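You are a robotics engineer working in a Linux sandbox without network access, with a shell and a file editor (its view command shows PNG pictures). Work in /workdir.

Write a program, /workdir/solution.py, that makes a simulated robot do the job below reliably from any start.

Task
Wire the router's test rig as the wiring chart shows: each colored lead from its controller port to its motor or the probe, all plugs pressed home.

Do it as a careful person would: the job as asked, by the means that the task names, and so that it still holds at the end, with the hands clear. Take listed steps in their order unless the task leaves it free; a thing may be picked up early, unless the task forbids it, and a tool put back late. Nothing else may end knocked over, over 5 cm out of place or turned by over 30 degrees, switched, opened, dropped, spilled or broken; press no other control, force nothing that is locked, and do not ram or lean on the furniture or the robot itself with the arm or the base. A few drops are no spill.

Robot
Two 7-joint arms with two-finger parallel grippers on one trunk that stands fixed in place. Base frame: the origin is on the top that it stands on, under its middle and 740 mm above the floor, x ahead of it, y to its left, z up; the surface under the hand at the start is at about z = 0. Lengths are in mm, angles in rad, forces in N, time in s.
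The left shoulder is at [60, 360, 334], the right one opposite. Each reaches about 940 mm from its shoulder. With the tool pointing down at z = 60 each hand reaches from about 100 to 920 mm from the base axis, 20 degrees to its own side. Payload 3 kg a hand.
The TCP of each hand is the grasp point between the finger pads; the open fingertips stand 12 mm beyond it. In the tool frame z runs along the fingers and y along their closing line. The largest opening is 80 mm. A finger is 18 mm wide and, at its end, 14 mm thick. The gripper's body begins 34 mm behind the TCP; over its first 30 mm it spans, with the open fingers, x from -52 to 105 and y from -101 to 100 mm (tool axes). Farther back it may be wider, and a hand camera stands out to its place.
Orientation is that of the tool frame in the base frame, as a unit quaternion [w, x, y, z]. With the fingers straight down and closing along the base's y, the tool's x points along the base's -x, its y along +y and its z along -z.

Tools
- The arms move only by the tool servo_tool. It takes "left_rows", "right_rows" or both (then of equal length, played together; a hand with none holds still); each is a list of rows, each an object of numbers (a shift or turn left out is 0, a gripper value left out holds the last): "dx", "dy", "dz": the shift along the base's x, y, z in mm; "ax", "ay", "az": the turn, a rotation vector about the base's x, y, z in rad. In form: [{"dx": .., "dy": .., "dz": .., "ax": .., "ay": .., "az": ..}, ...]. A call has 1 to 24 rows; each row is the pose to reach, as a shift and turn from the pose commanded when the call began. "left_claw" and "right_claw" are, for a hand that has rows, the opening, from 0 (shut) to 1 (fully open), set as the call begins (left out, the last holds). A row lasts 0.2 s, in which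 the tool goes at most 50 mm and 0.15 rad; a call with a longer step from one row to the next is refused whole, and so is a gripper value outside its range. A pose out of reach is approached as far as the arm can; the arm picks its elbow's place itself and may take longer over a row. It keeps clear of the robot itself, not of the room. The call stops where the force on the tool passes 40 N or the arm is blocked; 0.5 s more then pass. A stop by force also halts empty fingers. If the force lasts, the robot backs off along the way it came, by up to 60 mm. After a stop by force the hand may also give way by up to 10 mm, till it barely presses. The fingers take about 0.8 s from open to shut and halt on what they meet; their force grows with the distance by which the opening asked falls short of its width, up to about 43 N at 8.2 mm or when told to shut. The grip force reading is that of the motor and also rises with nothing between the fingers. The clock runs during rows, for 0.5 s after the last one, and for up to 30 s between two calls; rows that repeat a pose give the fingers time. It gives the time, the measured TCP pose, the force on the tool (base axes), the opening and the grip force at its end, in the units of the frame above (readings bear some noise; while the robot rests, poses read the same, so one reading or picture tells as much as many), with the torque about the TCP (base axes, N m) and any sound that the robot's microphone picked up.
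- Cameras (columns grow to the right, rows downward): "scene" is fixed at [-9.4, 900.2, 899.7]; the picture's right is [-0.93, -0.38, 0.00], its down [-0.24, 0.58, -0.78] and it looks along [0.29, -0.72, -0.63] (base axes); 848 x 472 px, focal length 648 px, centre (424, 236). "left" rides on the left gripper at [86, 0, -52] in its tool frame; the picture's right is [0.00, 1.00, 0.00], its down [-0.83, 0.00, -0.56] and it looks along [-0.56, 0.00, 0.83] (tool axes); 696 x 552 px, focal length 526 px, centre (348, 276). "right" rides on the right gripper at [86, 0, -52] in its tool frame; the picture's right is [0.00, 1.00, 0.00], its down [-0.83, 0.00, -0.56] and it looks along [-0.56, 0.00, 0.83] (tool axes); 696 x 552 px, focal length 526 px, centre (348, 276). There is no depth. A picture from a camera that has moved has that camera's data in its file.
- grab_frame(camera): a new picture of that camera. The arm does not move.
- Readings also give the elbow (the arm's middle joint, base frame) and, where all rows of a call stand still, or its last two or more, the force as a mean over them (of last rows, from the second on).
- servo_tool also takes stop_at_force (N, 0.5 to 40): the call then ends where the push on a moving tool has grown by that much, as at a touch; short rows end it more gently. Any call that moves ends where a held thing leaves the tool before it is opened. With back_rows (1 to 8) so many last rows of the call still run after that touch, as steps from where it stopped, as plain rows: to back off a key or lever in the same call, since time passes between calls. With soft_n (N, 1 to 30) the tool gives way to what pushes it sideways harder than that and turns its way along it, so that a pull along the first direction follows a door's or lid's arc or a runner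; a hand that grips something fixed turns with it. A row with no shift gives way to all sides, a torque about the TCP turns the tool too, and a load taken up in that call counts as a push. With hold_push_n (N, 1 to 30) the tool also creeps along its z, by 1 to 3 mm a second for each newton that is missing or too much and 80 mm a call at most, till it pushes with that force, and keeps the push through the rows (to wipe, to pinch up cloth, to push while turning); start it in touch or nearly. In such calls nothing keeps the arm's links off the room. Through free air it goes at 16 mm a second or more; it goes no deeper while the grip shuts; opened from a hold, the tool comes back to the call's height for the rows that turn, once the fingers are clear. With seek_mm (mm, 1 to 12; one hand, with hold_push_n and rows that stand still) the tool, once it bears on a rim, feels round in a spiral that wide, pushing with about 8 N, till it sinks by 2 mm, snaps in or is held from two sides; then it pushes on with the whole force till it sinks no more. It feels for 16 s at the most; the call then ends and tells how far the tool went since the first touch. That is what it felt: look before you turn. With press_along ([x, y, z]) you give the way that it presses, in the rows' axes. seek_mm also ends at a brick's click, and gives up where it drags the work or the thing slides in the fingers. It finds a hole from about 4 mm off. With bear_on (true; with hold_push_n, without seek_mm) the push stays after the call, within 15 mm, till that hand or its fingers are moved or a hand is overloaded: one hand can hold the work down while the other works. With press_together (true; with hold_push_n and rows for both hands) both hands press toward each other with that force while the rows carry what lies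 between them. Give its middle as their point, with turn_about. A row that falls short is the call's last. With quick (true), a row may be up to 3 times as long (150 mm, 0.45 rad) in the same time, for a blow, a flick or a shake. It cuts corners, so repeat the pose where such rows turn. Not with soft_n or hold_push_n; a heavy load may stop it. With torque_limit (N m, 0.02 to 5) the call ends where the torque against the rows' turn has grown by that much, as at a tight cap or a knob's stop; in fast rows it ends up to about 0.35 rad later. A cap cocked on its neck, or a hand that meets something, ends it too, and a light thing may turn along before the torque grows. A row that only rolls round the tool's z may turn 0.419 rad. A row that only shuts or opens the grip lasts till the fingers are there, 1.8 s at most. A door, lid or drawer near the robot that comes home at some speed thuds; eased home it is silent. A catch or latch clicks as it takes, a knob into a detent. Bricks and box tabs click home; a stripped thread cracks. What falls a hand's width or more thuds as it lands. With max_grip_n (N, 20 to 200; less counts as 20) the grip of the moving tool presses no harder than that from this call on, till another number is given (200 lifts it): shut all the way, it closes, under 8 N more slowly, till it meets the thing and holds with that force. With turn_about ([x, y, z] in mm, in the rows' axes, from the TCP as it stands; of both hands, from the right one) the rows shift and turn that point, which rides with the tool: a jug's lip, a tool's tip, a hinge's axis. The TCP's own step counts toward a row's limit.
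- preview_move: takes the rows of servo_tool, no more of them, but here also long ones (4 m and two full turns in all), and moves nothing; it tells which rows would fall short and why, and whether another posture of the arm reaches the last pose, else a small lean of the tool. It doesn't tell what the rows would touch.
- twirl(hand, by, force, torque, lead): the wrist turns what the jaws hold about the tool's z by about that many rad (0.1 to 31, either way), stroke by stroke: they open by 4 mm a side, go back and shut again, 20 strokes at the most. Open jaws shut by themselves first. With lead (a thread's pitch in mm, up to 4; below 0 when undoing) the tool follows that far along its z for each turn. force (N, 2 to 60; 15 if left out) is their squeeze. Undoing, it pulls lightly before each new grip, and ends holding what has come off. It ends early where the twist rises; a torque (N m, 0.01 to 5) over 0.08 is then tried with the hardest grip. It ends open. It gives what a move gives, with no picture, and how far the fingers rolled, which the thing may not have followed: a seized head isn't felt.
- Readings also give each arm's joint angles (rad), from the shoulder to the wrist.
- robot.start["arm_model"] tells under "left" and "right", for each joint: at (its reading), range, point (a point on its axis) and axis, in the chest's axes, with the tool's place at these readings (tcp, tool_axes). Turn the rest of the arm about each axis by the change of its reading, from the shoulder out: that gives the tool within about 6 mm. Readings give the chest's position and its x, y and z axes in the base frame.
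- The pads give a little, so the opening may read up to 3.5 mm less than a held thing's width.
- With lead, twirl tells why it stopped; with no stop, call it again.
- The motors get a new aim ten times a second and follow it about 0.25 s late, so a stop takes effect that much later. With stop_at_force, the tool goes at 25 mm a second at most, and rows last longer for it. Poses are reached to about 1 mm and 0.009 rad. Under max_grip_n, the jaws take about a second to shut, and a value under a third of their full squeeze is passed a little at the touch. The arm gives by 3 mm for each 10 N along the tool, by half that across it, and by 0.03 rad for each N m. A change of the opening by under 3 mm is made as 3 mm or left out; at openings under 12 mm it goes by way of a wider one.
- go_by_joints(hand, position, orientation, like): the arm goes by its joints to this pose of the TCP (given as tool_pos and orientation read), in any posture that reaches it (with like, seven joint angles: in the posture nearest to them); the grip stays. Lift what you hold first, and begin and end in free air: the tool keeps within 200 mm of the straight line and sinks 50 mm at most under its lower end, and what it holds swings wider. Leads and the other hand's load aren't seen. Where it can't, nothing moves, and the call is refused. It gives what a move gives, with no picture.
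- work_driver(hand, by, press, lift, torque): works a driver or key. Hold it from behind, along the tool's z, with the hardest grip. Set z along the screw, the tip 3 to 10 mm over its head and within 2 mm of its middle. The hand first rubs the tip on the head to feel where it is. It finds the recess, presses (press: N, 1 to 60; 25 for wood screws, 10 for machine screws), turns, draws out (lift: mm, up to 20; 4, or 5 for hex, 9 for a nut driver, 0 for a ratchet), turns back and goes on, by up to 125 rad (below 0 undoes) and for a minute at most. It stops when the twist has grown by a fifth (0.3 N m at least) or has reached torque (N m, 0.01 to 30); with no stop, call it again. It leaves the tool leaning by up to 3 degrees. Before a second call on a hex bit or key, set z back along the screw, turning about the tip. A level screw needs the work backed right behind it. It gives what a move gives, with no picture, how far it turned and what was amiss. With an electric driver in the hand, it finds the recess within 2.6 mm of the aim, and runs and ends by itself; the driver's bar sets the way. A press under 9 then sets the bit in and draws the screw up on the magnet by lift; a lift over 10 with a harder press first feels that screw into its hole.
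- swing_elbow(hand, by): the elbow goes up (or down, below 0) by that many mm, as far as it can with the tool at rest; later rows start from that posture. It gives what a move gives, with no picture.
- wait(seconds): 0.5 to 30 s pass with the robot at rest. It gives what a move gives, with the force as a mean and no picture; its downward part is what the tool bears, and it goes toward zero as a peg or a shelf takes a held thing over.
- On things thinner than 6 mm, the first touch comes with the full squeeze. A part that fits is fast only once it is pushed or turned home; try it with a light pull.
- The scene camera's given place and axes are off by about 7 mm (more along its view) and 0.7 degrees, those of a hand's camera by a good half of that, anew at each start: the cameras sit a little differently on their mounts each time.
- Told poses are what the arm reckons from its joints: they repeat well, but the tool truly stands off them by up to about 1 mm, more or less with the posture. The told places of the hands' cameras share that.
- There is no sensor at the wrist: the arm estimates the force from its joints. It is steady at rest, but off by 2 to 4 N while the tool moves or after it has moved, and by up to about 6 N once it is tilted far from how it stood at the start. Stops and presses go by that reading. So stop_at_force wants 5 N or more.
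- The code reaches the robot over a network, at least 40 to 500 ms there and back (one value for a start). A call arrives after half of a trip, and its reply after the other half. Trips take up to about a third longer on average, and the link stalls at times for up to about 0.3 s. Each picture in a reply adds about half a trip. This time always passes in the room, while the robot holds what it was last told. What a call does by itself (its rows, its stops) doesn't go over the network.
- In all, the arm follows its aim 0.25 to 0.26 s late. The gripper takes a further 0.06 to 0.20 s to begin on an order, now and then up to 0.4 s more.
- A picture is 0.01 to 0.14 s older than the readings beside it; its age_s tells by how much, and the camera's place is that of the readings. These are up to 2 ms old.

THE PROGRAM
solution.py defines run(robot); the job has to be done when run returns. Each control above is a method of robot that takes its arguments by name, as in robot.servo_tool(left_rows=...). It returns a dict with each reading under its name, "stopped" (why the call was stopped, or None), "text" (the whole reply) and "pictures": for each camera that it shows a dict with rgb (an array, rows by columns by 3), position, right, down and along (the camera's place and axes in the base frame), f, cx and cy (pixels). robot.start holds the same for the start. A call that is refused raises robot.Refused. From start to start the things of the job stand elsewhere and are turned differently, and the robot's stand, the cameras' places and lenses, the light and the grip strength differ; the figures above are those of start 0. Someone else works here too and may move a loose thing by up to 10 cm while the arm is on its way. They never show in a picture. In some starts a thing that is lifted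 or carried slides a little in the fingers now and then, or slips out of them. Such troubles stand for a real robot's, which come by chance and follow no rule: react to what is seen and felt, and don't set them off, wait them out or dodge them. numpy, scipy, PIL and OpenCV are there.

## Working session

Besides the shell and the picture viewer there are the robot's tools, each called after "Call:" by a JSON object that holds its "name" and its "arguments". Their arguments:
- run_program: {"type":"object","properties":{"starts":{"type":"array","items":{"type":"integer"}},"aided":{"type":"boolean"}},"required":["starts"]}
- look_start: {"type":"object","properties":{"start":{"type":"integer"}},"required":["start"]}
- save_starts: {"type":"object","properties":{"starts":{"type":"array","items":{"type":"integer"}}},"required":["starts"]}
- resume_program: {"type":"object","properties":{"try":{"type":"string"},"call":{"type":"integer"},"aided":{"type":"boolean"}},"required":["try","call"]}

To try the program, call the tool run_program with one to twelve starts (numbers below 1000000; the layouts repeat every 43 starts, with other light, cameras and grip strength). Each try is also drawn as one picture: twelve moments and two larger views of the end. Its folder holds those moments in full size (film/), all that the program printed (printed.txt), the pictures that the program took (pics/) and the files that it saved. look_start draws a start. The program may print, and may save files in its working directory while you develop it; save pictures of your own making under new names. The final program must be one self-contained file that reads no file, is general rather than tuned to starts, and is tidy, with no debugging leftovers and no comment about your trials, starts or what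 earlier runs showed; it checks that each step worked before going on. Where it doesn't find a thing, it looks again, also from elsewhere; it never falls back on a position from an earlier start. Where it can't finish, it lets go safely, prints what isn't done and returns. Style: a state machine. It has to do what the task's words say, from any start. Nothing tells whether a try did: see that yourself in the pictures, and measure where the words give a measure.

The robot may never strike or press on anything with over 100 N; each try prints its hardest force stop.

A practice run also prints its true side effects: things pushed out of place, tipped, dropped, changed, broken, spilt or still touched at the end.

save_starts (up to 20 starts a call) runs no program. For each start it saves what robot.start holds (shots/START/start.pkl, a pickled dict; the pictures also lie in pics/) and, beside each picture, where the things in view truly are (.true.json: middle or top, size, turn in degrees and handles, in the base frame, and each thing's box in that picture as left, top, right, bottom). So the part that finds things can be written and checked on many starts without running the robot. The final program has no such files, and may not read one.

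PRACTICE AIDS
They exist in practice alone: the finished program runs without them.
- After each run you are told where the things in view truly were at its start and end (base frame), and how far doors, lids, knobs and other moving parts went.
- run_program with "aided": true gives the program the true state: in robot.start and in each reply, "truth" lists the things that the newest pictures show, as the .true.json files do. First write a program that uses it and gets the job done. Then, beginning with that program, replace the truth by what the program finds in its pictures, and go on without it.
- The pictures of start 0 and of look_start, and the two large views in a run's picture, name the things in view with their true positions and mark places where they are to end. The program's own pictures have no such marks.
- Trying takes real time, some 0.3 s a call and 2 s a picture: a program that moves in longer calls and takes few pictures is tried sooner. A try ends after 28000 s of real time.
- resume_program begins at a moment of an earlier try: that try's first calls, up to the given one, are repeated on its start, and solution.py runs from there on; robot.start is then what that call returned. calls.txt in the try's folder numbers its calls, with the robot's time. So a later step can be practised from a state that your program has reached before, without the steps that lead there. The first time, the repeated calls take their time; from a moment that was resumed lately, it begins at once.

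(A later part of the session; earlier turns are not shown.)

```bash
cd /workdir; cat dev/src/g_job.py; cat dev/build.sh dev/devlog.py dev/tail_log.py
```

```text
# ---------------------------------------------------------------- the job

# Poses from which the rig is looked at: x, y, z, turn and lean, mirrored for the right hand.
RIG_VIEWS = [[(385, 180, 220, 0.0, 0.1), (430, 270, 135, 0.0, 0.1), (420, 230, 135, 0.7, 0.0),
              (420, 200, 135, -0.7, 0.0), (490, 230, 170, 0.0, -0.25), (430, 170, 200, -0.5, 0.0)],
             [(420, 400, 180, 0.0, 0.1), (430, 380, 135, 0.5, 0.0), (430, 340, 135, -0.5, 0.0)],
             [(400, 490, 220, 0.0, 0.1), (370, 300, 230, 0.0, 0.2), (370, 150, 260, 0.0, 0.2),
              (440, 150, 150, 0.5, 0.0)]]
# Poses from which the table is searched, in the same form.
SEARCH_VIEWS = [(400, 170, 260, 0.0, 0.25), (410, 500, 300, 0.0, 0.25), (400, 300, 280, 0.0, 0.6)]
MOST_ROUNDS = 40


class State(Enum):
    LOCATE_RIG = auto()
    SURVEY = auto()
    SEARCH = auto()
    PLAN = auto()
    INSPECT = auto()
    GRASP = auto()
    CARRY = auto()
    MEASURE = auto()
    INSERT = auto()
    SET_DOWN = auto()
    DRAG = auto()
    RELEASE = auto()
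    GIVE_UP = auto()
    DONE = auto()


class Job:
    """The state machine. Each state is a method that returns the next state."""

    def __init__(self, robot):
        self.robot = robot
        self.arms = [Arm(robot, hand) for hand in HANDS]
        self.rig = self.planner = self.views = self.scene = None
        self.chosen = self.socket = self.held = self.goal = None
        self.rounds = self.pushes = 0

    def step(self, state):
        return getattr(self, state.name.lower())()

    @property
    def arm(self):
        return self.chosen.arm

    def failure(self, then=State.RELEASE):
        self.planner.tried.append(self.chosen)
        return then

    def move_both(self, x, y, z, heading, lean):
        return move_together(self.robot, [(arm, (np.array([x, y * arm.side, z], float),
                                                 tool_axes(heading * arm.side, lean))) for arm in self.arms])

    def locate_rig(self):
        self.move_both(420, 230, max(340, *(arm.position[2] for arm in self.arms)), np.pi, 0)
        rims = []
        for poses in RIG_VIEWS:
            for x, y, z, swing, lean in poses:
                self.move_both(x, y, z, np.pi + swing, -lean)
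                rims += [rim for arm in self.arms for rim in find_rims(arm.hand, arm.look())]
            self.rig = Rig(rims) if len(rims) > 12 else None
            if self.rig and self.rig.complete:
                break
        else:
            self.rig = None
        self.move_both(430, 300, 330, np.pi / 2, 0)
        move_together(self.robot, [(arm, arm.home) for arm in self.arms])
        if not self.rig:
            return State.GIVE_UP
        for arm in self.arms:
            arm.mount = self.rig.mounts[arm.hand]
        self.planner = Planner(self.arms, self.rig)
        return State.SURVEY

    def survey(self):
        """See from above which plugs are in their sockets and where the others lie."""
        self.rounds += 1
        if not all([arm.go_home() for arm in self.arms]):
            return State.GIVE_UP
        self.views = [arm.look() for arm in self.arms]
        for socket in self.rig.sockets:
            seated = self.rig.seated(socket)
            shares = [color_share(view, seated) for view in self.views if view.shows(seated.body).all()]
            socket.filled = socket.filled and max(shares, default=1.0) > 0.3
        if all(socket.filled for socket in self.rig.sockets):
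            return State.DONE
        if self.rounds > MOST_ROUNDS:
            return State.GIVE_UP
        self.scene = Scene(self.views, self.rig, FAR_SLACK)
        return State.SEARCH if self.scene.missing else State.PLAN

    def search(self):
        """Look from other places for the plugs that were not seen."""
        for pose in SEARCH_VIEWS:
            self.move_both(*pose)
            self.views += [arm.look() for arm in self.arms]
            self.scene = Scene(self.views, self.rig, FAR_SLACK)
            if not self.scene.missing:
                break
        move_together(self.robot, [(arm, arm.home) for arm in self.arms])
        return State.PLAN if all([arm.go_home() for arm in self.arms]) else State.GIVE_UP

    def plan(self):
        """Choose a grasp; one that only moves the plug needs a place to take it to."""
        for _ in range(12):
            self.chosen, self.socket = self.planner.choose(self.scene)
            if not self.chosen:
                break
            if self.chosen.hold is Hold.CABLE:
                self.goal = self.planner.drag_goal(self.scene, self.chosen, self.socket)
            elif self.planner.can_insert(self.chosen, self.socket):
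                return State.INSPECT
            else:
                self.goal = self.planner.resting_pose(self.scene, self.chosen, self.chosen.held, self.socket)
            if self.goal is not None:
                return State.INSPECT
            self.planner.tried.append(self.chosen)
        return State.GIVE_UP

    def inspect(self):
        """Look at the chosen place from close by, and settle the grasp on what lies there now."""
        grasp, arm = self.chosen, self.arm
        position, axes = grasp.lifted(CARRY_HEIGHT + 5)
        eye = position + axes @ [86, 0, -52]
        position = position - max(0, self.rig.local(eye)[0] + 20) * self.rig.axes[:, 0]
        above = np.array([max(position[0], CORRIDOR + 25), position[1], 190]), axes
        if not arm.move([*arm.detour(arm.aim, above), (position, axes)], opening=grasp.opening):
            return self.failure()
        near = Scene([arm.look()], self.rig, NEAR_SLACK)
        if grasp.hold is Hold.CABLE:
            points = near.cables[grasp.plug.color]
            offsets = np.linalg.norm((points - grasp.pose[0])[:, :2], axis=1)
            some = np.flatnonzero(offsets < 25)[::3]
            grasps = self.planner.cable_grasps(near, grasp.plug, points[some], offsets[some] / 2)
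        else:
            ways = self.planner.side_grasps if grasp.hold is Hold.SIDES else self.planner.end_grasps
            grasps = [g for plug in near.of(grasp.plug.color) if np.linalg.norm(plug.centre - grasp.plug.centre) < 30
                      for g in ways(plug, near.obstacles(plug))]
        grasps = [g for g in grasps if g.arm is arm and np.linalg.norm(rotvec(g.pose[1] @ axes.T)) < 0.7]
        if not grasps:
            return self.failure()
        self.chosen = min(grasps, key=lambda g: g.cost)
        return State.GRASP

    def grasp(self):
        grasp, arm = self.chosen, self.arm
        position, axes = grasp.pose
        if not arm.move([grasp.lifted(), (position + 16 * UP, axes)], stride=25):
            return self.failure()
        arm.aim = arm.position, arm.axes
        arm.move([(position + 8 * UP, axes), grasp.pose], stride=2.7, stop_at_force=6)
        if arm.position[2] > position[2] + 4.5:
            return self.failure()
        grasp.pose = arm.aim = arm.position, arm.axes
        arm.grip(0)
        if not self.holding():
            return self.failure()
        self.held, self.pushes = grasp.held, 0
        if self.planner.can_insert(grasp, self.socket):
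            return State.CARRY
        self.planner.tried.append(grasp)
        return State.DRAG if grasp.hold is Hold.CABLE else State.SET_DOWN

    def holding(self):
        return abs(self.arm.width - self.chosen.width) < 2.2

    def before_socket(self, gap):
        """The tool's pose with the held plug's nose this far in front of its socket."""
        position, axes = tool_pose(self.held, self.rig.seated(self.socket))
        return position - (gap + NOSE_TIP - SEATED_DEPTH) * self.rig.axes[:, 0], axes

    def carry(self):
        arm, lifted = self.arm, self.chosen.lifted()
        position, axes = self.before_socket(45)
        above = np.array([*position[:2], CARRY_HEIGHT]), axes
        arrived = arm.move([lifted, *arm.detour(lifted, above), (position, axes)], stride=30)
        if not self.holding():
            return self.failure()
        return State.MEASURE if arrived else self.failure(State.SET_DOWN)

    def measure(self):
        """See how the plug now lies in the fingers: it may have slid."""
        arm = self.arm
        guess = Plug(self.held.color, arm.position + arm.axes @ self.held.centre, arm.axes @ self.held.axes)
        pads = arm.position + box([-10, -20, -8], [10, 20, 13]) @ arm.axes.T
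        plug = fit_plug(arm.look(), guess, HELD_SLACK, pads)
        if plug.score < 0.45:
            return self.failure(State.SET_DOWN)
        self.held = plug.seen_from(arm.position, arm.axes)
        home = self.before_socket(SEATED_DEPTH - NOSE_TIP)
        fits = self.rig.clearance(hand_points(home, arm.width)) > 0 and arm.ease(home) > -10
        return State.INSERT if fits else State.SET_DOWN

    def nose_depth(self):
        return self.rig.local(self.arm.position + self.arm.axes @ self.held.place([NOSE_TIP, 0, 0]))[0]

    def clicked(self):
        return "snap" in self.arm.reply.get("heard", "")

    def insert(self):
        """Feel the nose into the socket and press it till it clicks, or till it stands a light pull."""
        arm, inward = self.arm, self.rig.axes[:, 0].tolist()
        self.pushes += 1
        arm.move([self.before_socket(8)], stride=20)
        arm.aim = arm.position, arm.axes
        arm.move([self.before_socket(1)], stride=2.5, stop_at_force=9)
        arm.servo([arm.aim] * 2, hold_push_n=24, seek_mm=5, press_along=inward)
        if not self.clicked() and self.nose_depth() > 3 and self.holding():
            arm.servo([arm.aim] * 8, hold_push_n=30, press_along=inward)
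        self.socket.filled = self.clicked()
        if not self.socket.filled and self.nose_depth() > 7:
            arm.shift(-4 * self.rig.axes[:, 0], stride=1, stop_at_force=8)
            self.socket.filled = self.nose_depth() > 7
        if self.socket.filled:
            return State.RELEASE
        arm.aim = arm.position, arm.axes
        arm.shift(-(self.nose_depth() + 45) * self.rig.axes[:, 0], stride=12)
        if not self.holding():
            return self.failure()
        return State.MEASURE if self.pushes < 3 else self.failure(State.SET_DOWN)

    def set_down(self):
        arm = self.arm
        pose = self.planner.resting_pose(self.scene, self.chosen, self.held, self.socket) or self.chosen.pose
        height = max(arm.position[2], pose[0][2] + 45)
        lifted, above = (np.array([*arm.position[:2], height]), arm.axes), (np.array([*pose[0][:2], height]), pose[1])
        arm.move([lifted, *arm.detour(lifted, above), (pose[0] + 10 * UP, pose[1])], stride=25)
        if self.holding():
            arm.aim = arm.position, arm.axes
            arm.shift((pose[0][2] + 0.5 - arm.position[2]) * UP, stride=3, stop_at_force=6)
        return State.RELEASE

    def drag(self):
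        """Draw the cable along; one that leads out of sight is lifted high enough to clear the rig."""
        arm = self.arm
        height = 130.0 if self.rig.local(self.chosen.plug.centre)[0] > 0 else 40.0
        way = [(np.array([*point[:2], z]), arm.axes) for point, z in ((arm.position, height), (self.goal, height))]
        arm.move(way, stride=5, stop_at_force=15)
        arm.aim = arm.position, arm.axes
        arm.shift((self.goal[2] - arm.position[2]) * UP, stride=5, stop_at_force=8)
        return State.RELEASE

    def release(self):
        if self.arm.width < self.chosen.opening - 3:
            self.arm.aim = self.arm.position, self.arm.axes
            self.arm.grip(self.chosen.opening)
        return State.SURVEY

    def give_up(self):
        for arm in self.arms:
            arm.go_home()
        if not self.rig:
            print("Not done: the rig's sockets were not all found, so no lead is plugged in.")
        for socket in self.rig.sockets if self.rig else []:
            if not socket.filled:
                print(f"Not done: the {socket.color} lead is not plugged into {socket.name}.")
        return State.DONE


def run(robot):
    job, state = Job(robot), State.LOCATE_RIG
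    while state is not State.DONE:
        state = job.step(state)
#!/bin/bash
cd /workdir
cat dev/src/*.py > dev/core.py
if [ -n "$1" ]; then cat dev/core.py dev/devlog.py dev/tail_$1.py > solution.py; else cp dev/core.py solution.py; fi
python3 -m py_compile solution.py && echo built $(wc -l < solution.py)

# ---- dev logging
import pickle as _pk, time as _time, builtins as _bi
np.set_printoptions(precision=2, suppress=True, linewidth=170)
_LOG = open('log.txt', 'w'); _SHOTS = []; _T0 = _time.time()
def log(*a):
    _LOG.write(' '.join(map(str, a)) + '\n'); _LOG.flush()
class Spy:
    def __init__(s, r): s.r = r; s.start = r.start; s.Refused = r.Refused; s.n = 0; s.last = r.start; s.truth = None; s.tag = ''
    def __getattr__(s, name):
        def f(**kw):
            s.n += 1
            try: r = getattr(s.r, name)(**kw)
            except s.Refused as e:
                log('   #%d %s REFUSED %s' % (s.n, name, e)); raise
            if name == 'grab_frame':
                s.truth = r.get('truth'); c = kw['camera']
                p = dict(r['pictures'][c]); p['rgb'] = cv2.imencode('.png', np.asarray(p['rgb']))[1]
                rec = dict(n=s.n, cam=c, pic=p, truth=s.truth, tag=s.tag, state={k: v for k, v in s.last.items() if k.startswith(c + '_')})
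                with open('shots.pkl', 'ab') as fh: _pk.dump(rec, fh)
                log('   #%d pic %s' % (s.n, c))
            elif name == 'preview_move': log('   #%d preview' % s.n, r['text'][:150])
            else:
                s.last = r
                ex = {k: v for k, v in r.items() if k not in ('t', 'chest position', 'chest axes', 'pictures', 'text', 'stopped', 'truth') and not k.startswith(('stops so', 'left_', 'right_', 'left joints', 'right joints', 'stopped in'))}
                for h in ('left', 'right'):
                    if h + '_rows' in kw or kw.get('hand') == h:
                        log('   #%d %s t=%s %s n=%d' % (s.n, name[:5], r['t'], h[0], len(kw.get(h + '_rows', []))), r[h + '_tool_pos'], 'F', r[h + '_contact_force'], 'w', r[h + '_grip_width'], 'j', np.round(r[h + '_joint angles'], 1).tolist(), {k: v for k, v in kw.items() if k in ('hold_push_n', 'seek_mm', 'stop_at_force')} or '', (r['stopped'] or '')[:110], ex or '')
            return r
        return f
MOST_ROUNDS = 24
def _pl(p): return '%s(%.1f,%.1f,%.1f h%.0f p%.2f r%.2f s%.2f%s)' % (p.color[0], *p.centre, np.degrees(p.heading), p.pitch, np.arctan2(p.axes[2, 1], p.axes[2, 2]), p.score, ' cov' * int(p.covered))
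def _ps(p): return '%s(%d,%d h%.0f s%.1f%s)' % (p.color[0], *p.centre[:2], np.degrees(p.heading), p.score, ' cov' * int(p.covered))
def _truth(robot, color=None):
    return ' '.join('%s(%d,%d,%d h%d t%d)' % (t['name'][0], *t['centre'], (t['yaw'] + 270) % 360 - 180, t['tilt']) for t in robot.truth or [] if t['name'].endswith('plug') and (color is None or t['name'].startswith(color)))
def run(robot):
    import traceback
    robot = Spy(robot); job, state = Job(robot), State.LOCATE_RIG; trail = []; fail = job.failure
    def failure(*a):
        log('  FAILED in', state.name); trail[-1] += '!%s@%d' % (state.name[:4], robot.n); return fail(*a)
    job.failure = failure
    try:
        while state is not State.DONE:
            log('==', state.name, 'call', robot.n); robot.tag = state.name; t = _time.process_time()
            new = job.step(state); g = job.chosen
            if _time.process_time() - t > 4: log('  cpu %.1f' % (_time.process_time() - t))
            if state is State.LOCATE_RIG and job.rig: log('  rig', job.rig.mounts, job.rig.origin, job.rig.heading, [(s.label, s.on_controller, s.point.round(1).tolist()) for s in job.rig.sockets]); _pk.dump(job.rig.mounts, open('mounts.pkl', 'wb')); _pk.dump({k: v if k != 'sockets' else [(s.label, s.on_controller, s.point) for s in v] for k, v in job.rig.__dict__.items()}, open('rig.pkl', 'wb'))
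            if state in (State.SURVEY, State.SEARCH) and job.scene: log('  scene', *map(_ps, job.scene.plugs), job.scene.missing or '', 'filled', ''.join(str(int(s.filled)) for s in job.rig.sockets)); log('  truth', _truth(robot))
            if state is State.SEARCH: trail.append('?%s@%d' % (''.join(c[0] for c in job.scene.missing), robot.n))
            if state in (State.PLAN, State.INSPECT) and g: log('  grasp', g.hold.name, g.arm.hand, _pl(g.plug), g.pose[0], 'cost %.0f' % g.cost, '->', job.socket.name, _truth(robot, g.plug.color) if state is State.INSPECT else '')
            if state is State.PLAN and g: trail.append(g.plug.color[0] + g.hold.name[0])
            if state is State.MEASURE and job.held:
                a = job.arm; log('  held', _pl(Plug(g.plug.color, a.position + a.axes @ job.held.centre, a.axes @ job.held.axes, job.held.score)), 'in tool', job.held.centre, 'was', g.held.centre, _truth(robot, g.plug.color))
            if state is State.INSERT: log('  depth %.1f' % job.nose_depth()); trail[-1] += '+' if job.socket.filled else '-@%d' % robot.n
            state = new
    except Exception:
        log(traceback.format_exc()); print(traceback.format_exc()[-600:])
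    msg = ' '.join(trail) + ' | t=%s real %.0f' % (robot.last['t'], _time.time() - _T0)
    log('TRAIL', msg); print(msg)
```

Call:
{"name": "run_program", "arguments": {"starts": [0,19,22,34], "aided": true}}

```text
start 0: the program ran to its end; ended at 664 s after 316 calls; force stops 1, the hardest at 40 N; side effects: none; picture: runs/014_start0/film.png
truly, at the start (base frame, mm): green lead middle [246.0, -100.0, 3.0]; green plug middle [225.0, 205.0, 8.0], turned 5.0 degrees; yellow lead middle [260.0, -52.0, 4.0]; yellow plug middle [249.0, 248.0, 7.0], turned 14.0 degrees; red lead middle [407.0, -161.0, 4.0]; red plug middle [332.0, 123.0, 8.0], turned -3.0 degrees; red plug middle [441.0, -448.0, 8.0], turned 163.0 degrees; blue lead middle [415.0, -55.0, 3.0]; blue plug middle [454.0, 250.0, 8.0], turned -6.0 degrees; blue plug middle [387.0, -359.0, 8.0], turned -176.0 degrees; wiring chart middle [718.0, -137.0, 133.0], turned -88.0 degrees; calculator middle [680.0, 530.0, 10.0], turned -102.0 degrees
truly, at the end (base frame, mm): green lead middle [292.0, -7.0, 17.0]; green plug middle [277.0, 167.0, 10.0], turned 124.0 degrees; green plug middle [458.0, -4.0, 46.0], turned -89.0 degrees; yellow lead middle [222.0, -213.0, 15.0]; yellow plug middle [458.0, -108.0, 46.0], turned -90.0 degrees; yellow plug middle [166.0, -470.0, 8.0], turned -167.0 degrees; red lead middle [375.0, -150.0, 13.0]; red plug middle [458.0, 48.0, 47.0], turned -90.0 degrees; red plug middle [447.0, -436.0, 8.0], turned -164.0 degrees; blue lead middle [383.0, 4.0, 21.0]; blue plug middle [458.0, 180.0, 46.0], turned 90.0 degrees; blue plug middle [458.0, -56.0, 46.0], turned -89.0 degrees
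Not done: the red lead is not plugged into the X motor.
Not done: the yellow lead is not plugged into the probe.
Not done: the green lead is not plugged into the Y motor.
rS+ gE ?@57 gS!CARR@63 ?@76 gS+ bE bS+ yE!INSP@121 yE yS+ bE bS+ gS!GRAS@187 gS!GRAS@196 gS!GRAS@205 gE gS!GRAS@227 gS!GRAS@236 gE gS!GRAS@258 gS!GRAS@267 gE gS!GRAS@289 gS!GRAS@298 gE | t=662.8 real 896

start 19: the program ran to its end; ended at 475 s after 219 calls; force stops 0; side effects: none; picture: runs/014_start19/film.png
truly, at the start (base frame, mm): green lead middle [329.0, -141.0, 3.0]; green plug middle [317.0, 167.0, 8.0], turned 3.0 degrees; green plug middle [339.0, -448.0, 8.0], turned -178.0 degrees; yellow lead middle [382.0, 4.0, 4.0]; yellow plug middle [373.0, 308.0, 7.0], turned 13.0 degrees; yellow plug middle [314.0, -293.0, 8.0], turned 159.0 degrees; red lead middle [343.0, -51.0, 3.0]; red plug middle [338.0, 256.0, 8.0], turned -2.0 degrees; red plug middle [357.0, -358.0, 8.0], turned -179.0 degrees; blue lead middle [450.0, 83.0, 3.0]; blue plug middle [444.0, 391.0, 8.0], turned 1.0 degrees; blue plug middle [456.0, -225.0, 8.0], turned -179.0 degrees; wiring chart middle [722.0, 71.0, 133.0], turned -89.0 degrees
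truly, at the end (base frame, mm): green lead middle [348.0, 94.0, 20.0]; green plug middle [458.0, 305.0, 46.0], turned -89.0 degrees; green plug middle [458.0, -5.0, 46.0], turned -88.0 degrees; yellow lead middle [369.0, -78.0, 31.0]; yellow plug middle [458.0, -108.0, 46.0], turned -90.0 degrees; yellow plug middle [458.0, -240.0, 46.0], turned -90.0 degrees; red lead middle [340.0, -155.0, 17.0]; red plug middle [458.0, 48.0, 46.0], turned -90.0 degrees; red plug middle [458.0, -365.0, 46.0], turned -91.0 degrees; blue lead middle [429.0, 72.0, 16.0]; blue plug middle [458.0, 180.0, 47.0], turned 90.0 degrees; blue plug middle [458.0, -56.0, 47.0], turned -90.0 degrees
rS+ gS+ yE yS+ bE bS+ rE rS+ bE ?@150 gS+ bS+ yC yE yS+ | t=473.8 real 742

start 22: the program ran to its end; ended at 138 s after 84 calls; force stops 0; side effects: none; picture: runs/014_start22/film.png
truly, at the start (base frame, mm): green lead middle [281.0, -144.0, 3.0]; green plug middle [258.0, 163.0, 8.0], turned 4.0 degrees; green plug middle [304.0, -451.0, 8.0], turned -176.0 degrees; yellow lead middle [407.0, 13.0, 5.0]; yellow plug middle [346.0, 313.0, 7.0], turned 9.0 degrees; yellow plug middle [452.0, -290.0, 7.0], turned -178.0 degrees; red lead middle [414.0, -73.0, 5.0]; red plug middle [459.0, 230.0, 8.0], turned -6.0 degrees; red plug middle [363.0, -373.0, 8.0], turned 177.0 degrees; blue lead middle [420.0, -67.0, 3.0]; blue plug middle [400.0, 239.0, 8.0], turned 1.0 degrees; blue plug middle [423.0, -373.0, 8.0], turned 174.0 degrees; wiring chart middle [721.0, -68.0, 133.0], turned -93.0 degrees
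truly, at the end (base frame, mm): green lead middle [231.0, 50.0, 12.0]; green plug middle [276.0, 222.0, 8.0], turned -56.0 degrees; green plug middle [458.0, -4.0, 47.0], turned -90.0 degrees; yellow lead middle [395.0, -105.0, 20.0]; yellow plug middle [458.0, -108.0, 46.0], turned -91.0 degrees; yellow plug middle [437.0, -302.0, 8.0], turned -14.0 degrees; red lead middle [410.0, -72.0, 6.0]; red plug middle [459.0, 232.0, 8.0], turned -5.0 degrees; red plug middle [363.0, -375.0, 8.0], turned 176.0 degrees; blue lead middle [399.0, -220.0, 7.0]; blue plug middle [417.0, 87.0, 8.0], turned 5.0 degrees; blue plug middle [351.0, -524.0, 9.0], turned 167.0 degrees
Not done: the red lead is not plugged into the X motor.
Not done: the yellow lead is not plugged into the probe.
Not done: the blue lead is not plugged into the controller's Z port.
Not done: the red lead is not plugged into the controller's X port.
Not done: the blue lead is not plugged into the Z motor.
Not done: the green lead is not plugged into the Y motor.
yS+ gE ?@57 gS+ bE | t=138.3 real 222

start 34: the program ran to its end; ended at 772 s after 370 calls; force stops 2, the hardest at 48 N; side effects: rig blue lead b is still touched; picture: runs/014_start34/film.png
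truly, at the start (base frame, mm): green lead middle [208.0, 56.0, 3.0]; green plug middle [169.0, 362.0, 8.0], turned 7.0 degrees; green plug middle [247.0, -249.0, 8.0], turned -173.0 degrees; yellow lead middle [323.0, 132.0, 3.0]; yellow plug middle [373.0, 436.0, 7.0], turned -9.0 degrees; yellow plug middle [274.0, -172.0, 7.0], turned 171.0 degrees; red lead middle [397.0, -125.0, 3.0]; red plug middle [455.0, 177.0, 8.0], turned -10.0 degrees; red plug middle [341.0, -426.0, 8.0], turned 176.0 degrees; blue lead middle [390.0, -50.0, 4.0]; blue plug middle [413.0, 257.0, 8.0], turned -5.0 degrees; blue plug middle [397.0, -355.0, 8.0], turned -169.0 degrees; wiring chart middle [720.0, 54.0, 133.0], turned -93.0 degrees; insulating tape middle [690.0, -610.0, 10.0], turned -90.0 degrees
truly, at the end (base frame, mm): green lead middle [256.0, 137.0, 12.0]; green plug middle [239.0, 412.0, 8.0], turned -11.0 degrees; green plug middle [458.0, -4.0, 46.0], turned -89.0 degrees; yellow lead middle [302.0, -117.0, 13.0]; yellow plug middle [438.0, -105.0, 8.0], turned -97.0 degrees; yellow plug middle [457.0, -239.0, 45.0], turned -89.0 degrees; red lead middle [249.0, -78.0, 11.0]; red plug middle [458.0, 48.0, 46.0], turned -90.0 degrees; red plug middle [312.0, -251.0, 8.0], turned -96.0 degrees; blue lead middle [339.0, -224.0, 151.0]; blue plug middle [274.0, -25.0, 19.0], turned -93.0 degrees; blue plug middle [422.0, -360.0, 379.0], turned -95.0 degrees
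Not done: the red lead is not plugged into the X motor.
Not done: the yellow lead is not plugged into the controller's PROBE port.
Not done: the blue lead is not plugged into the controller's Z port.
Not done: the blue lead is not plugged into the Z motor.
Not done: the green lead is not plugged into the Y motor.
yS+ bE!GRAS@43 rE rS+ gE gS+ ?@103 yS+ ?@122 bE!GRAS@127 ?@135 bE!GRAS@140 ?@148 bE ?@163 bE!INSP@164 ?@172 bC!GRAS@177 ?@185 bE ?@200 bS+ ?@218 bC bS!GRAS@236 bC!INSP@242 ?@249 bE ?b@272 bS!INSP@274 ?b@288 bS!GRAS@293 ?b@308 rE!GRAS@312 ?b@326 bS!CARR@332 ?b@348 bS!INSP@351 ?b@365 bS!INSP@367 | t=771.1 real 1554
```

```bash
cd /workdir; cat dev/lg.py dev/ld.py dev/vis.py; python3 dev/lg.py 014_start22 30 90 260
```

```text
#!/usr/bin/env python3
"""lg.py run from to [width]: log lines between call numbers, compact"""
import sys,re
run,a,b=sys.argv[1],int(sys.argv[2]),int(sys.argv[3]); w=int(sys.argv[4]) if len(sys.argv)>4 else 230; n=0
for l in open(f'/workdir/runs/{run}/log.txt'):
    m=re.match(r'\s+#(\d+)|== \w+ call (\d+)',l)
    if m: n=int(m.group(1) or m.group(2))
    if a<=n<=b and ' pic ' not in l:
        if len(sys.argv)<=5: l=re.sub(r' j \[[^\]]*\]','',l)
        l=l.replace('the force on the tool changed by as much as was asked','touch').replace('the commanded pose','cp').replace('servo ','').replace(', ',',')
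        if l.startswith('=='): print(l.split()[1],end=' '); continue
        print(l.strip()[:w*2 if l.startswith(('  scene','  truth')) else w])
import pickle,cv2,numpy as np
def load(run):
    out=[]
    with open(f'/workdir/runs/{run}/shots.pkl','rb') as f:
        while True:
            try: r=pickle.load(f)
            except EOFError: break
            r['pic']['rgb']=cv2.imdecode(r['pic']['rgb'],cv2.IMREAD_COLOR); out.append(r)
    return out
def sheet(ims,nc,sc,out,labels=None):
    ims=[cv2.resize(np.ascontiguousarray(i),None,fx=sc,fy=sc,interpolation=cv2.INTER_AREA if sc<1 else cv2.INTER_CUBIC) for i in ims]
    h=max(i.shape[0] for i in ims);w=max(i.shape[1] for i in ims)
    cs=[]
    for k,i in enumerate(ims):
        c=np.zeros((h,w,3),np.uint8);c[:i.shape[0],:i.shape[1]]=i if i.ndim==3 else i[...,None]
        if labels: cv2.putText(c,str(labels[k]),(3,14),0,0.45,(255,0,255),1)
        cs.append(c)
    while len(cs)%nc: cs.append(cs[0]*0)
    cv2.imwrite(out,np.vstack([np.hstack(cs[i:i+nc]) for i in range(0,len(cs),nc)])[:,:,::-1])
from core import *
import json
def crop(v,p,half=None,size=240,extra=()):
    u=v.project(p.centre); sc=v.focal/np.linalg.norm(p.centre-v.position); half=half or 32*sc; k=size/2/half
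    A=np.array([[k,0,size/2-k*(u[0]-.5)-.5],[0,k,size/2-k*(u[1]-.5)-.5]])
    im=cv2.warpAffine(v.rgb,A,(size,size),flags=cv2.INTER_CUBIC)
    for q,col in [(p,(255,255,255))]+[(e,(0,255,255)) for e in extra]:
      for pts in (q.body,q.nose):
        h=(hull_of(v,pts)-u)*k+size/2-.5; cv2.polylines(im,[(h*16).astype(np.int32)],True,col,1,cv2.LINE_AA,4)
    return im
def loadpng(f):
    j=json.load(open(f[:-4]+'.json')); j['rgb']=cv2.imread(f)[:,:,::-1].copy(); return j
def tool_of(pic):
    v=View(pic); s,c=0.5592,0.829
    Rc=np.array([[0,-c,-s],[1,0,0],[0,-s,c]]); R=v.axes@Rc.T; return v.position-R@[86,0,-52],R
held y(404.3,-108.7,44.9 h1 p-0.00 r-0.01 s0.84) in tool [ 2.98  0.32 10.44] was [1.77 0.18 9.75] y(404,-108,45 h0 t90) y(440,-292,8 h82 t90)
INSERT #31 t=37.9 l n=2 [435.2,-108.1,54.8] F [1.1,1.9,0.1] w 13.7
#32 t=39.2 l n=4 [442.8,-109.0,55.8] F [1.1,2.1,0.2] w 13.7 {'stop_at_force': 9}
#33 t=43.5 l n=2 [453.6,-108.7,56.0] F [-1.0,0.8,0.7] w 13.7 {'hold_push_n': 24,'seek_mm': 5} stopped in row 2 (left hand): it sank and bears again,or is held from two sides; cp is now th {'the left tool went since the first touch': [7.2,-0.1,0.6],'heard': 'sn
depth 9.5
RELEASE #34 t=44.4 l n=1 [453.8,-108.7,56.1] F [0.5,0.9,0.7] w 26.5
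SURVEY #35 t=48.3 l n=16 [415.2,374.9,380.0] F [1.0,2.3,-0.9] w 26.5
scene r(362,-374 h-92 s0.9) b(422,-374 h-96 s0.9) r(459,230 h84 s0.9) b(399,238 h89 s0.9) g(257,163 h91 s0.9) y(439,-292 h-99 s0.8) g(302,-452 h-85 s0.8)  filled 00100000
truth g(258,163,8 h94 t90) g(304,-451,8 h-86 t90) y(458,-108,47 h-1 t89) y(440,-292,8 h82 t90) r(459,232,8 h84 t90) r(363,-373,8 h-93 t90) b(400,239,8 h91 t90) b(423,-374,8 h-96 t90)
PLAN grasp ENDS right g(302.9,-452.2,7.5 h-85 p-0.00 r0.00 s0.00) [ 310.85 -451.53   22.5 ] cost 32 -> the controller's Y port
INSPECT #38 t=55.2 r n=20 [386.4,-438.2,221.1] F [-0.5,1.4,1.3] w 41.0
#39 t=57.1 r n=7 [310.7,-450.6,83.8] F [1.0,-1.9,0.9] w 41.0
grasp ENDS right g(304.0,-452.6,7.5 h-86 p-0.00 r0.00 s0.00) [ 312.03 -452.12   22.5 ] cost 32 -> the controller's Y port g(258,163,8 h94 t90) g(304,-451,8 h-86 t90)
GRASP #41 t=58.9 r n=3 [312.3,-452.2,38.6] F [-1.9,-0.4,3.7] w 41.0
#42 t=60.8 r n=7 [312.6,-453.0,23.4] F [0.4,-0.9,3.2] w 41.0 {'stop_at_force': 6}
#43 t=61.8 r n=1 [312.7,-453.0,23.8] F [0.3,-1.2,2.4] w 30.8
SET_DOWN #44 t=65.9 r n=12 [335.0,-552.6,32.6] F [0.3,-1.0,0.8] w 30.8
#45 t=67.0 r n=3 [335.0,-552.6,24.1] F [-1.1,-2.6,1.3] w 30.8 {'stop_at_force': 6}
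RELEASE #46 t=68.0 r n=1 [335.0,-552.6,24.1] F [-1.2,-2.5,1.3] w 41.0
SURVEY #47 t=72.7 r n=20 [401.6,-440.8,309.1] F [-0.9,-2.2,0.5] w 41.0
#48 t=75.0 r n=9 [414.8,-374.7,379.4] F [-2.4,-0.8,1.5] w 41.0
scene b(422,-374 h-96 s0.9) b(399,238 h89 s0.9) g(264,58 h94 s0.9) r(459,230 h84 s0.9) r(362,-374 h-92 s0.9) y(439,-292 h-99 s0.8) ['green'] filled 00100000
truth g(266,60,8 h96 t90) g(326,-552,8 h-85 t90) y(458,-108,47 h-1 t89) y(440,-292,8 h82 t90) r(459,232,8 h84 t90) r(363,-373,8 h-93 t90) b(400,239,8 h91 t90) b(423,-374,8 h-96 t90)
SEARCH #51 t=78.2 l n=6 [399.9,170.1,259.8] F [1.6,1.1,0.9] w 26.5
#51 t=78.2 r n=6 [400.0,-169.8,259.7] F [-2.3,-1.0,0.2] w 41.0
#54 t=82.6 l n=8 [410.1,500.5,299.7] F [1.1,1.9,1.5] w 26.5
#54 t=82.6 r n=8 [409.9,-499.9,299.7] F [-1.6,0.0,1.0] w 41.0
#57 t=86.9 l n=4 [414.5,375.4,380.1] F [1.3,3.0,-1.7] w 26.5
#57 t=86.9 r n=4 [414.9,-375.0,380.2] F [-0.8,-1.1,1.6] w 41.0
cpu 4.9
scene g(264,59 h95 s1.0) b(422,-374 h-96 s0.9) b(399,238 h89 s0.9) r(459,230 h84 s0.9) r(362,-374 h-92 s0.9) y(439,-293 h-98 s0.9) g(325,-553 h-85 s0.9)  filled 00100000
truth g(266,60,8 h96 t90) g(326,-552,8 h-85 t90) y(458,-108,47 h-1 t89) y(440,-292,8 h82 t90) r(459,232,8 h84 t90) r(363,-373,8 h-93 t90) b(400,239,8 h91 t90) b(423,-374,8 h-96 t90)
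PLAN grasp SIDES right g(325.2,-553.6,7.5 h-85 p-0.00 r0.00 s0.00) [ 324.87 -550.62   16.  ] cost 2 -> the controller's Y port
INSPECT #58 t=90.6 r n=15 [325.1,-550.2,85.3] F [0.2,2.3,0.4] w 32.0
grasp SIDES right g(326.1,-553.5,7.5 h-85 p-0.00 r0.00 s0.00) [ 325.8  -550.48   16.  ] cost 2 -> the controller's Y port g(266,60,8 h96 t90) g(326,-552,8 h-85 t90)
GRASP #60 t=92.1 r n=3 [325.6,-550.7,32.0] F [1.3,-0.2,2.1] w 32.0
#61 t=93.8 r n=6 [325.5,-550.4,16.3] F [-0.5,-0.1,1.7] w 32.0 {'stop_at_force': 6}
#62 t=94.8 r n=1 [325.5,-550.4,16.3] F [-0.5,-0.1,1.7] w 19.1
CARRY #63 t=99.3 r n=20 [389.7,-86.4,79.9] F [-1.1,-2.4,-0.6] w 19.1
#64 t=100.8 r n=4 [401.3,-5.5,54.3] F [-0.3,-0.3,-0.4] w 19.1
MEASURE held g(404.5,-5.2,44.8 h-0 p0.00 r-0.01 s0.88) in tool [ 1.3  -0.39  9.99] was [ 1.26 -0.34  9.24] g(278,221,8 h42 t90) g(403,-6,46 h0 t90)
INSERT #66 t=102.2 r n=2 [438.0,-5.4,55.3] F [-1.9,-0.4,0.0] w 19.1
#67 t=103.3 r n=3 [444.4,-5.2,54.9] F [-2.9,0.6,-1.1] w 19.1 {'stop_at_force': 9}
#68 t=109.2 r n=2 [455.8,-3.8,55.5] F [-2.5,-0.4,1.9] w 19.1 {'hold_push_n': 24,'seek_mm': 5} stopped in row 2 (right hand): it sank and bears again,or is held from two sides; cp is now t {'the right tool went since the first touch': [8.0,0.7,0.3],'heard': 'sn
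depth 10.0
RELEASE #69 t=110.2 r n=1 [455.9,-3.8,55.6] F [-1.3,-0.2,2.2] w 31.2
SURVEY #70 t=114.0 r n=16 [414.8,-375.0,379.9] F [-0.5,-0.7,0.3] w 31.2
scene b(422,-374 h-96 s0.9) r(361,-374 h-93 s0.9) b(399,238 h90 s0.9) r(460,231 h84 s0.9) g(277,221 h34 s0.9) y(439,-293 h-102 s0.8)  filled 00101000
truth g(276,222,8 h34 t90) g(458,-4,47 h0 t89) y(458,-108,46 h-2 t89) y(440,-293,8 h78 t92) r(459,232,8 h85 t90) r(363,-374,8 h-93 t90) b(400,239,8 h91 t90) b(423,-374,8 h-96 t90)
PLAN grasp ENDS right b(422.6,-374.5,7.5 h-96 p-0.00 r0.00 s0.00) [ 414.67 -373.72   22.5 ] cost 32 -> the controller's Z port
INSPECT #73 t=119.8 r n=11 [386.5,-373.9,85.1] F [0.4,-0.5,1.3] w 41.3
grasp ENDS right b(422.8,-374.4,7.5 h-96 p-0.00 r0.00 s0.00) [ 414.79 -373.66   22.5 ] cost 32 -> the controller's Z port b(400,239,8 h91 t90) b(423,-374,8 h-96 t90)
GRASP #75 t=121.8 r n=4 [415.6,-373.6,37.9] F [-0.4,-1.9,1.4] w 41.3
#76 t=123.5 r n=6 [414.3,-373.9,23.7] F [0.1,0.7,1.5] w 41.3 {'stop_at_force': 6}
#77 t=124.5 r n=1 [414.3,-373.9,23.7] F [0.2,0.7,1.4] w 30.8
SET_DOWN #78 t=128.3 r n=12 [342.6,-522.3,33.0] F [0.3,-0.4,2.6] w 30.8
#79 t=129.4 r n=3 [342.7,-522.6,24.3] F [-1.6,0.6,0.3] w 30.8 {'stop_at_force': 6}
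RELEASE #80 t=130.4 r n=1 [342.7,-522.6,24.3] F [-1.7,0.5,0.4] w 41.0
SURVEY #81 t=132.1 r n=12 [372.7,-522.3,173.1] F [-1.8,-1.4,-0.8] w 40.6   {'right hand out of reach,approached as far as the arm can': 'row 4 (row 4: joint 5 at its end (1 is at the shoulder); short by 18.0 mm and 0.0 rad)'}
#82 go_by_joints REFUSED it found no way there; nothing moved
scene b(422,-374 h-96 s0.9) r(361,-374 h-93 s0.9) b(399,238 h90 s0.9) r(460,231 h84 s0.9) g(277,221 h34 s0.9) y(439,-293 h-102 s0.8)  filled 00101000
truth g(276,222,8 h34 t90) g(458,-4,47 h0 t89) y(458,-108,46 h-2 t89) y(440,-293,8 h78 t92) r(459,232,8 h85 t90) r(363,-374,8 h-93 t90) b(400,239,8 h91 t90) b(423,-374,8 h-96 t90)
GIVE_UP #83 t=133.8 r n=10 [384.9,-496.5,223.5] F [-0.7,-2.8,-1.0] w 40.6   {'right hand out of reach,approached as far as the arm can': 'row 4 (row 4: joint 6 at its end (1 is at the shoulder); short by 18.0 mm and 0.035 rad)'}
#84 go_by t=138.3 r n=0 [415.0,-374.9,380.1] F [0.4,-3.8,1.0] w 40.6
TRAIL yS+ gE ?@57 gS+ bE | t=138.3 real 222
```

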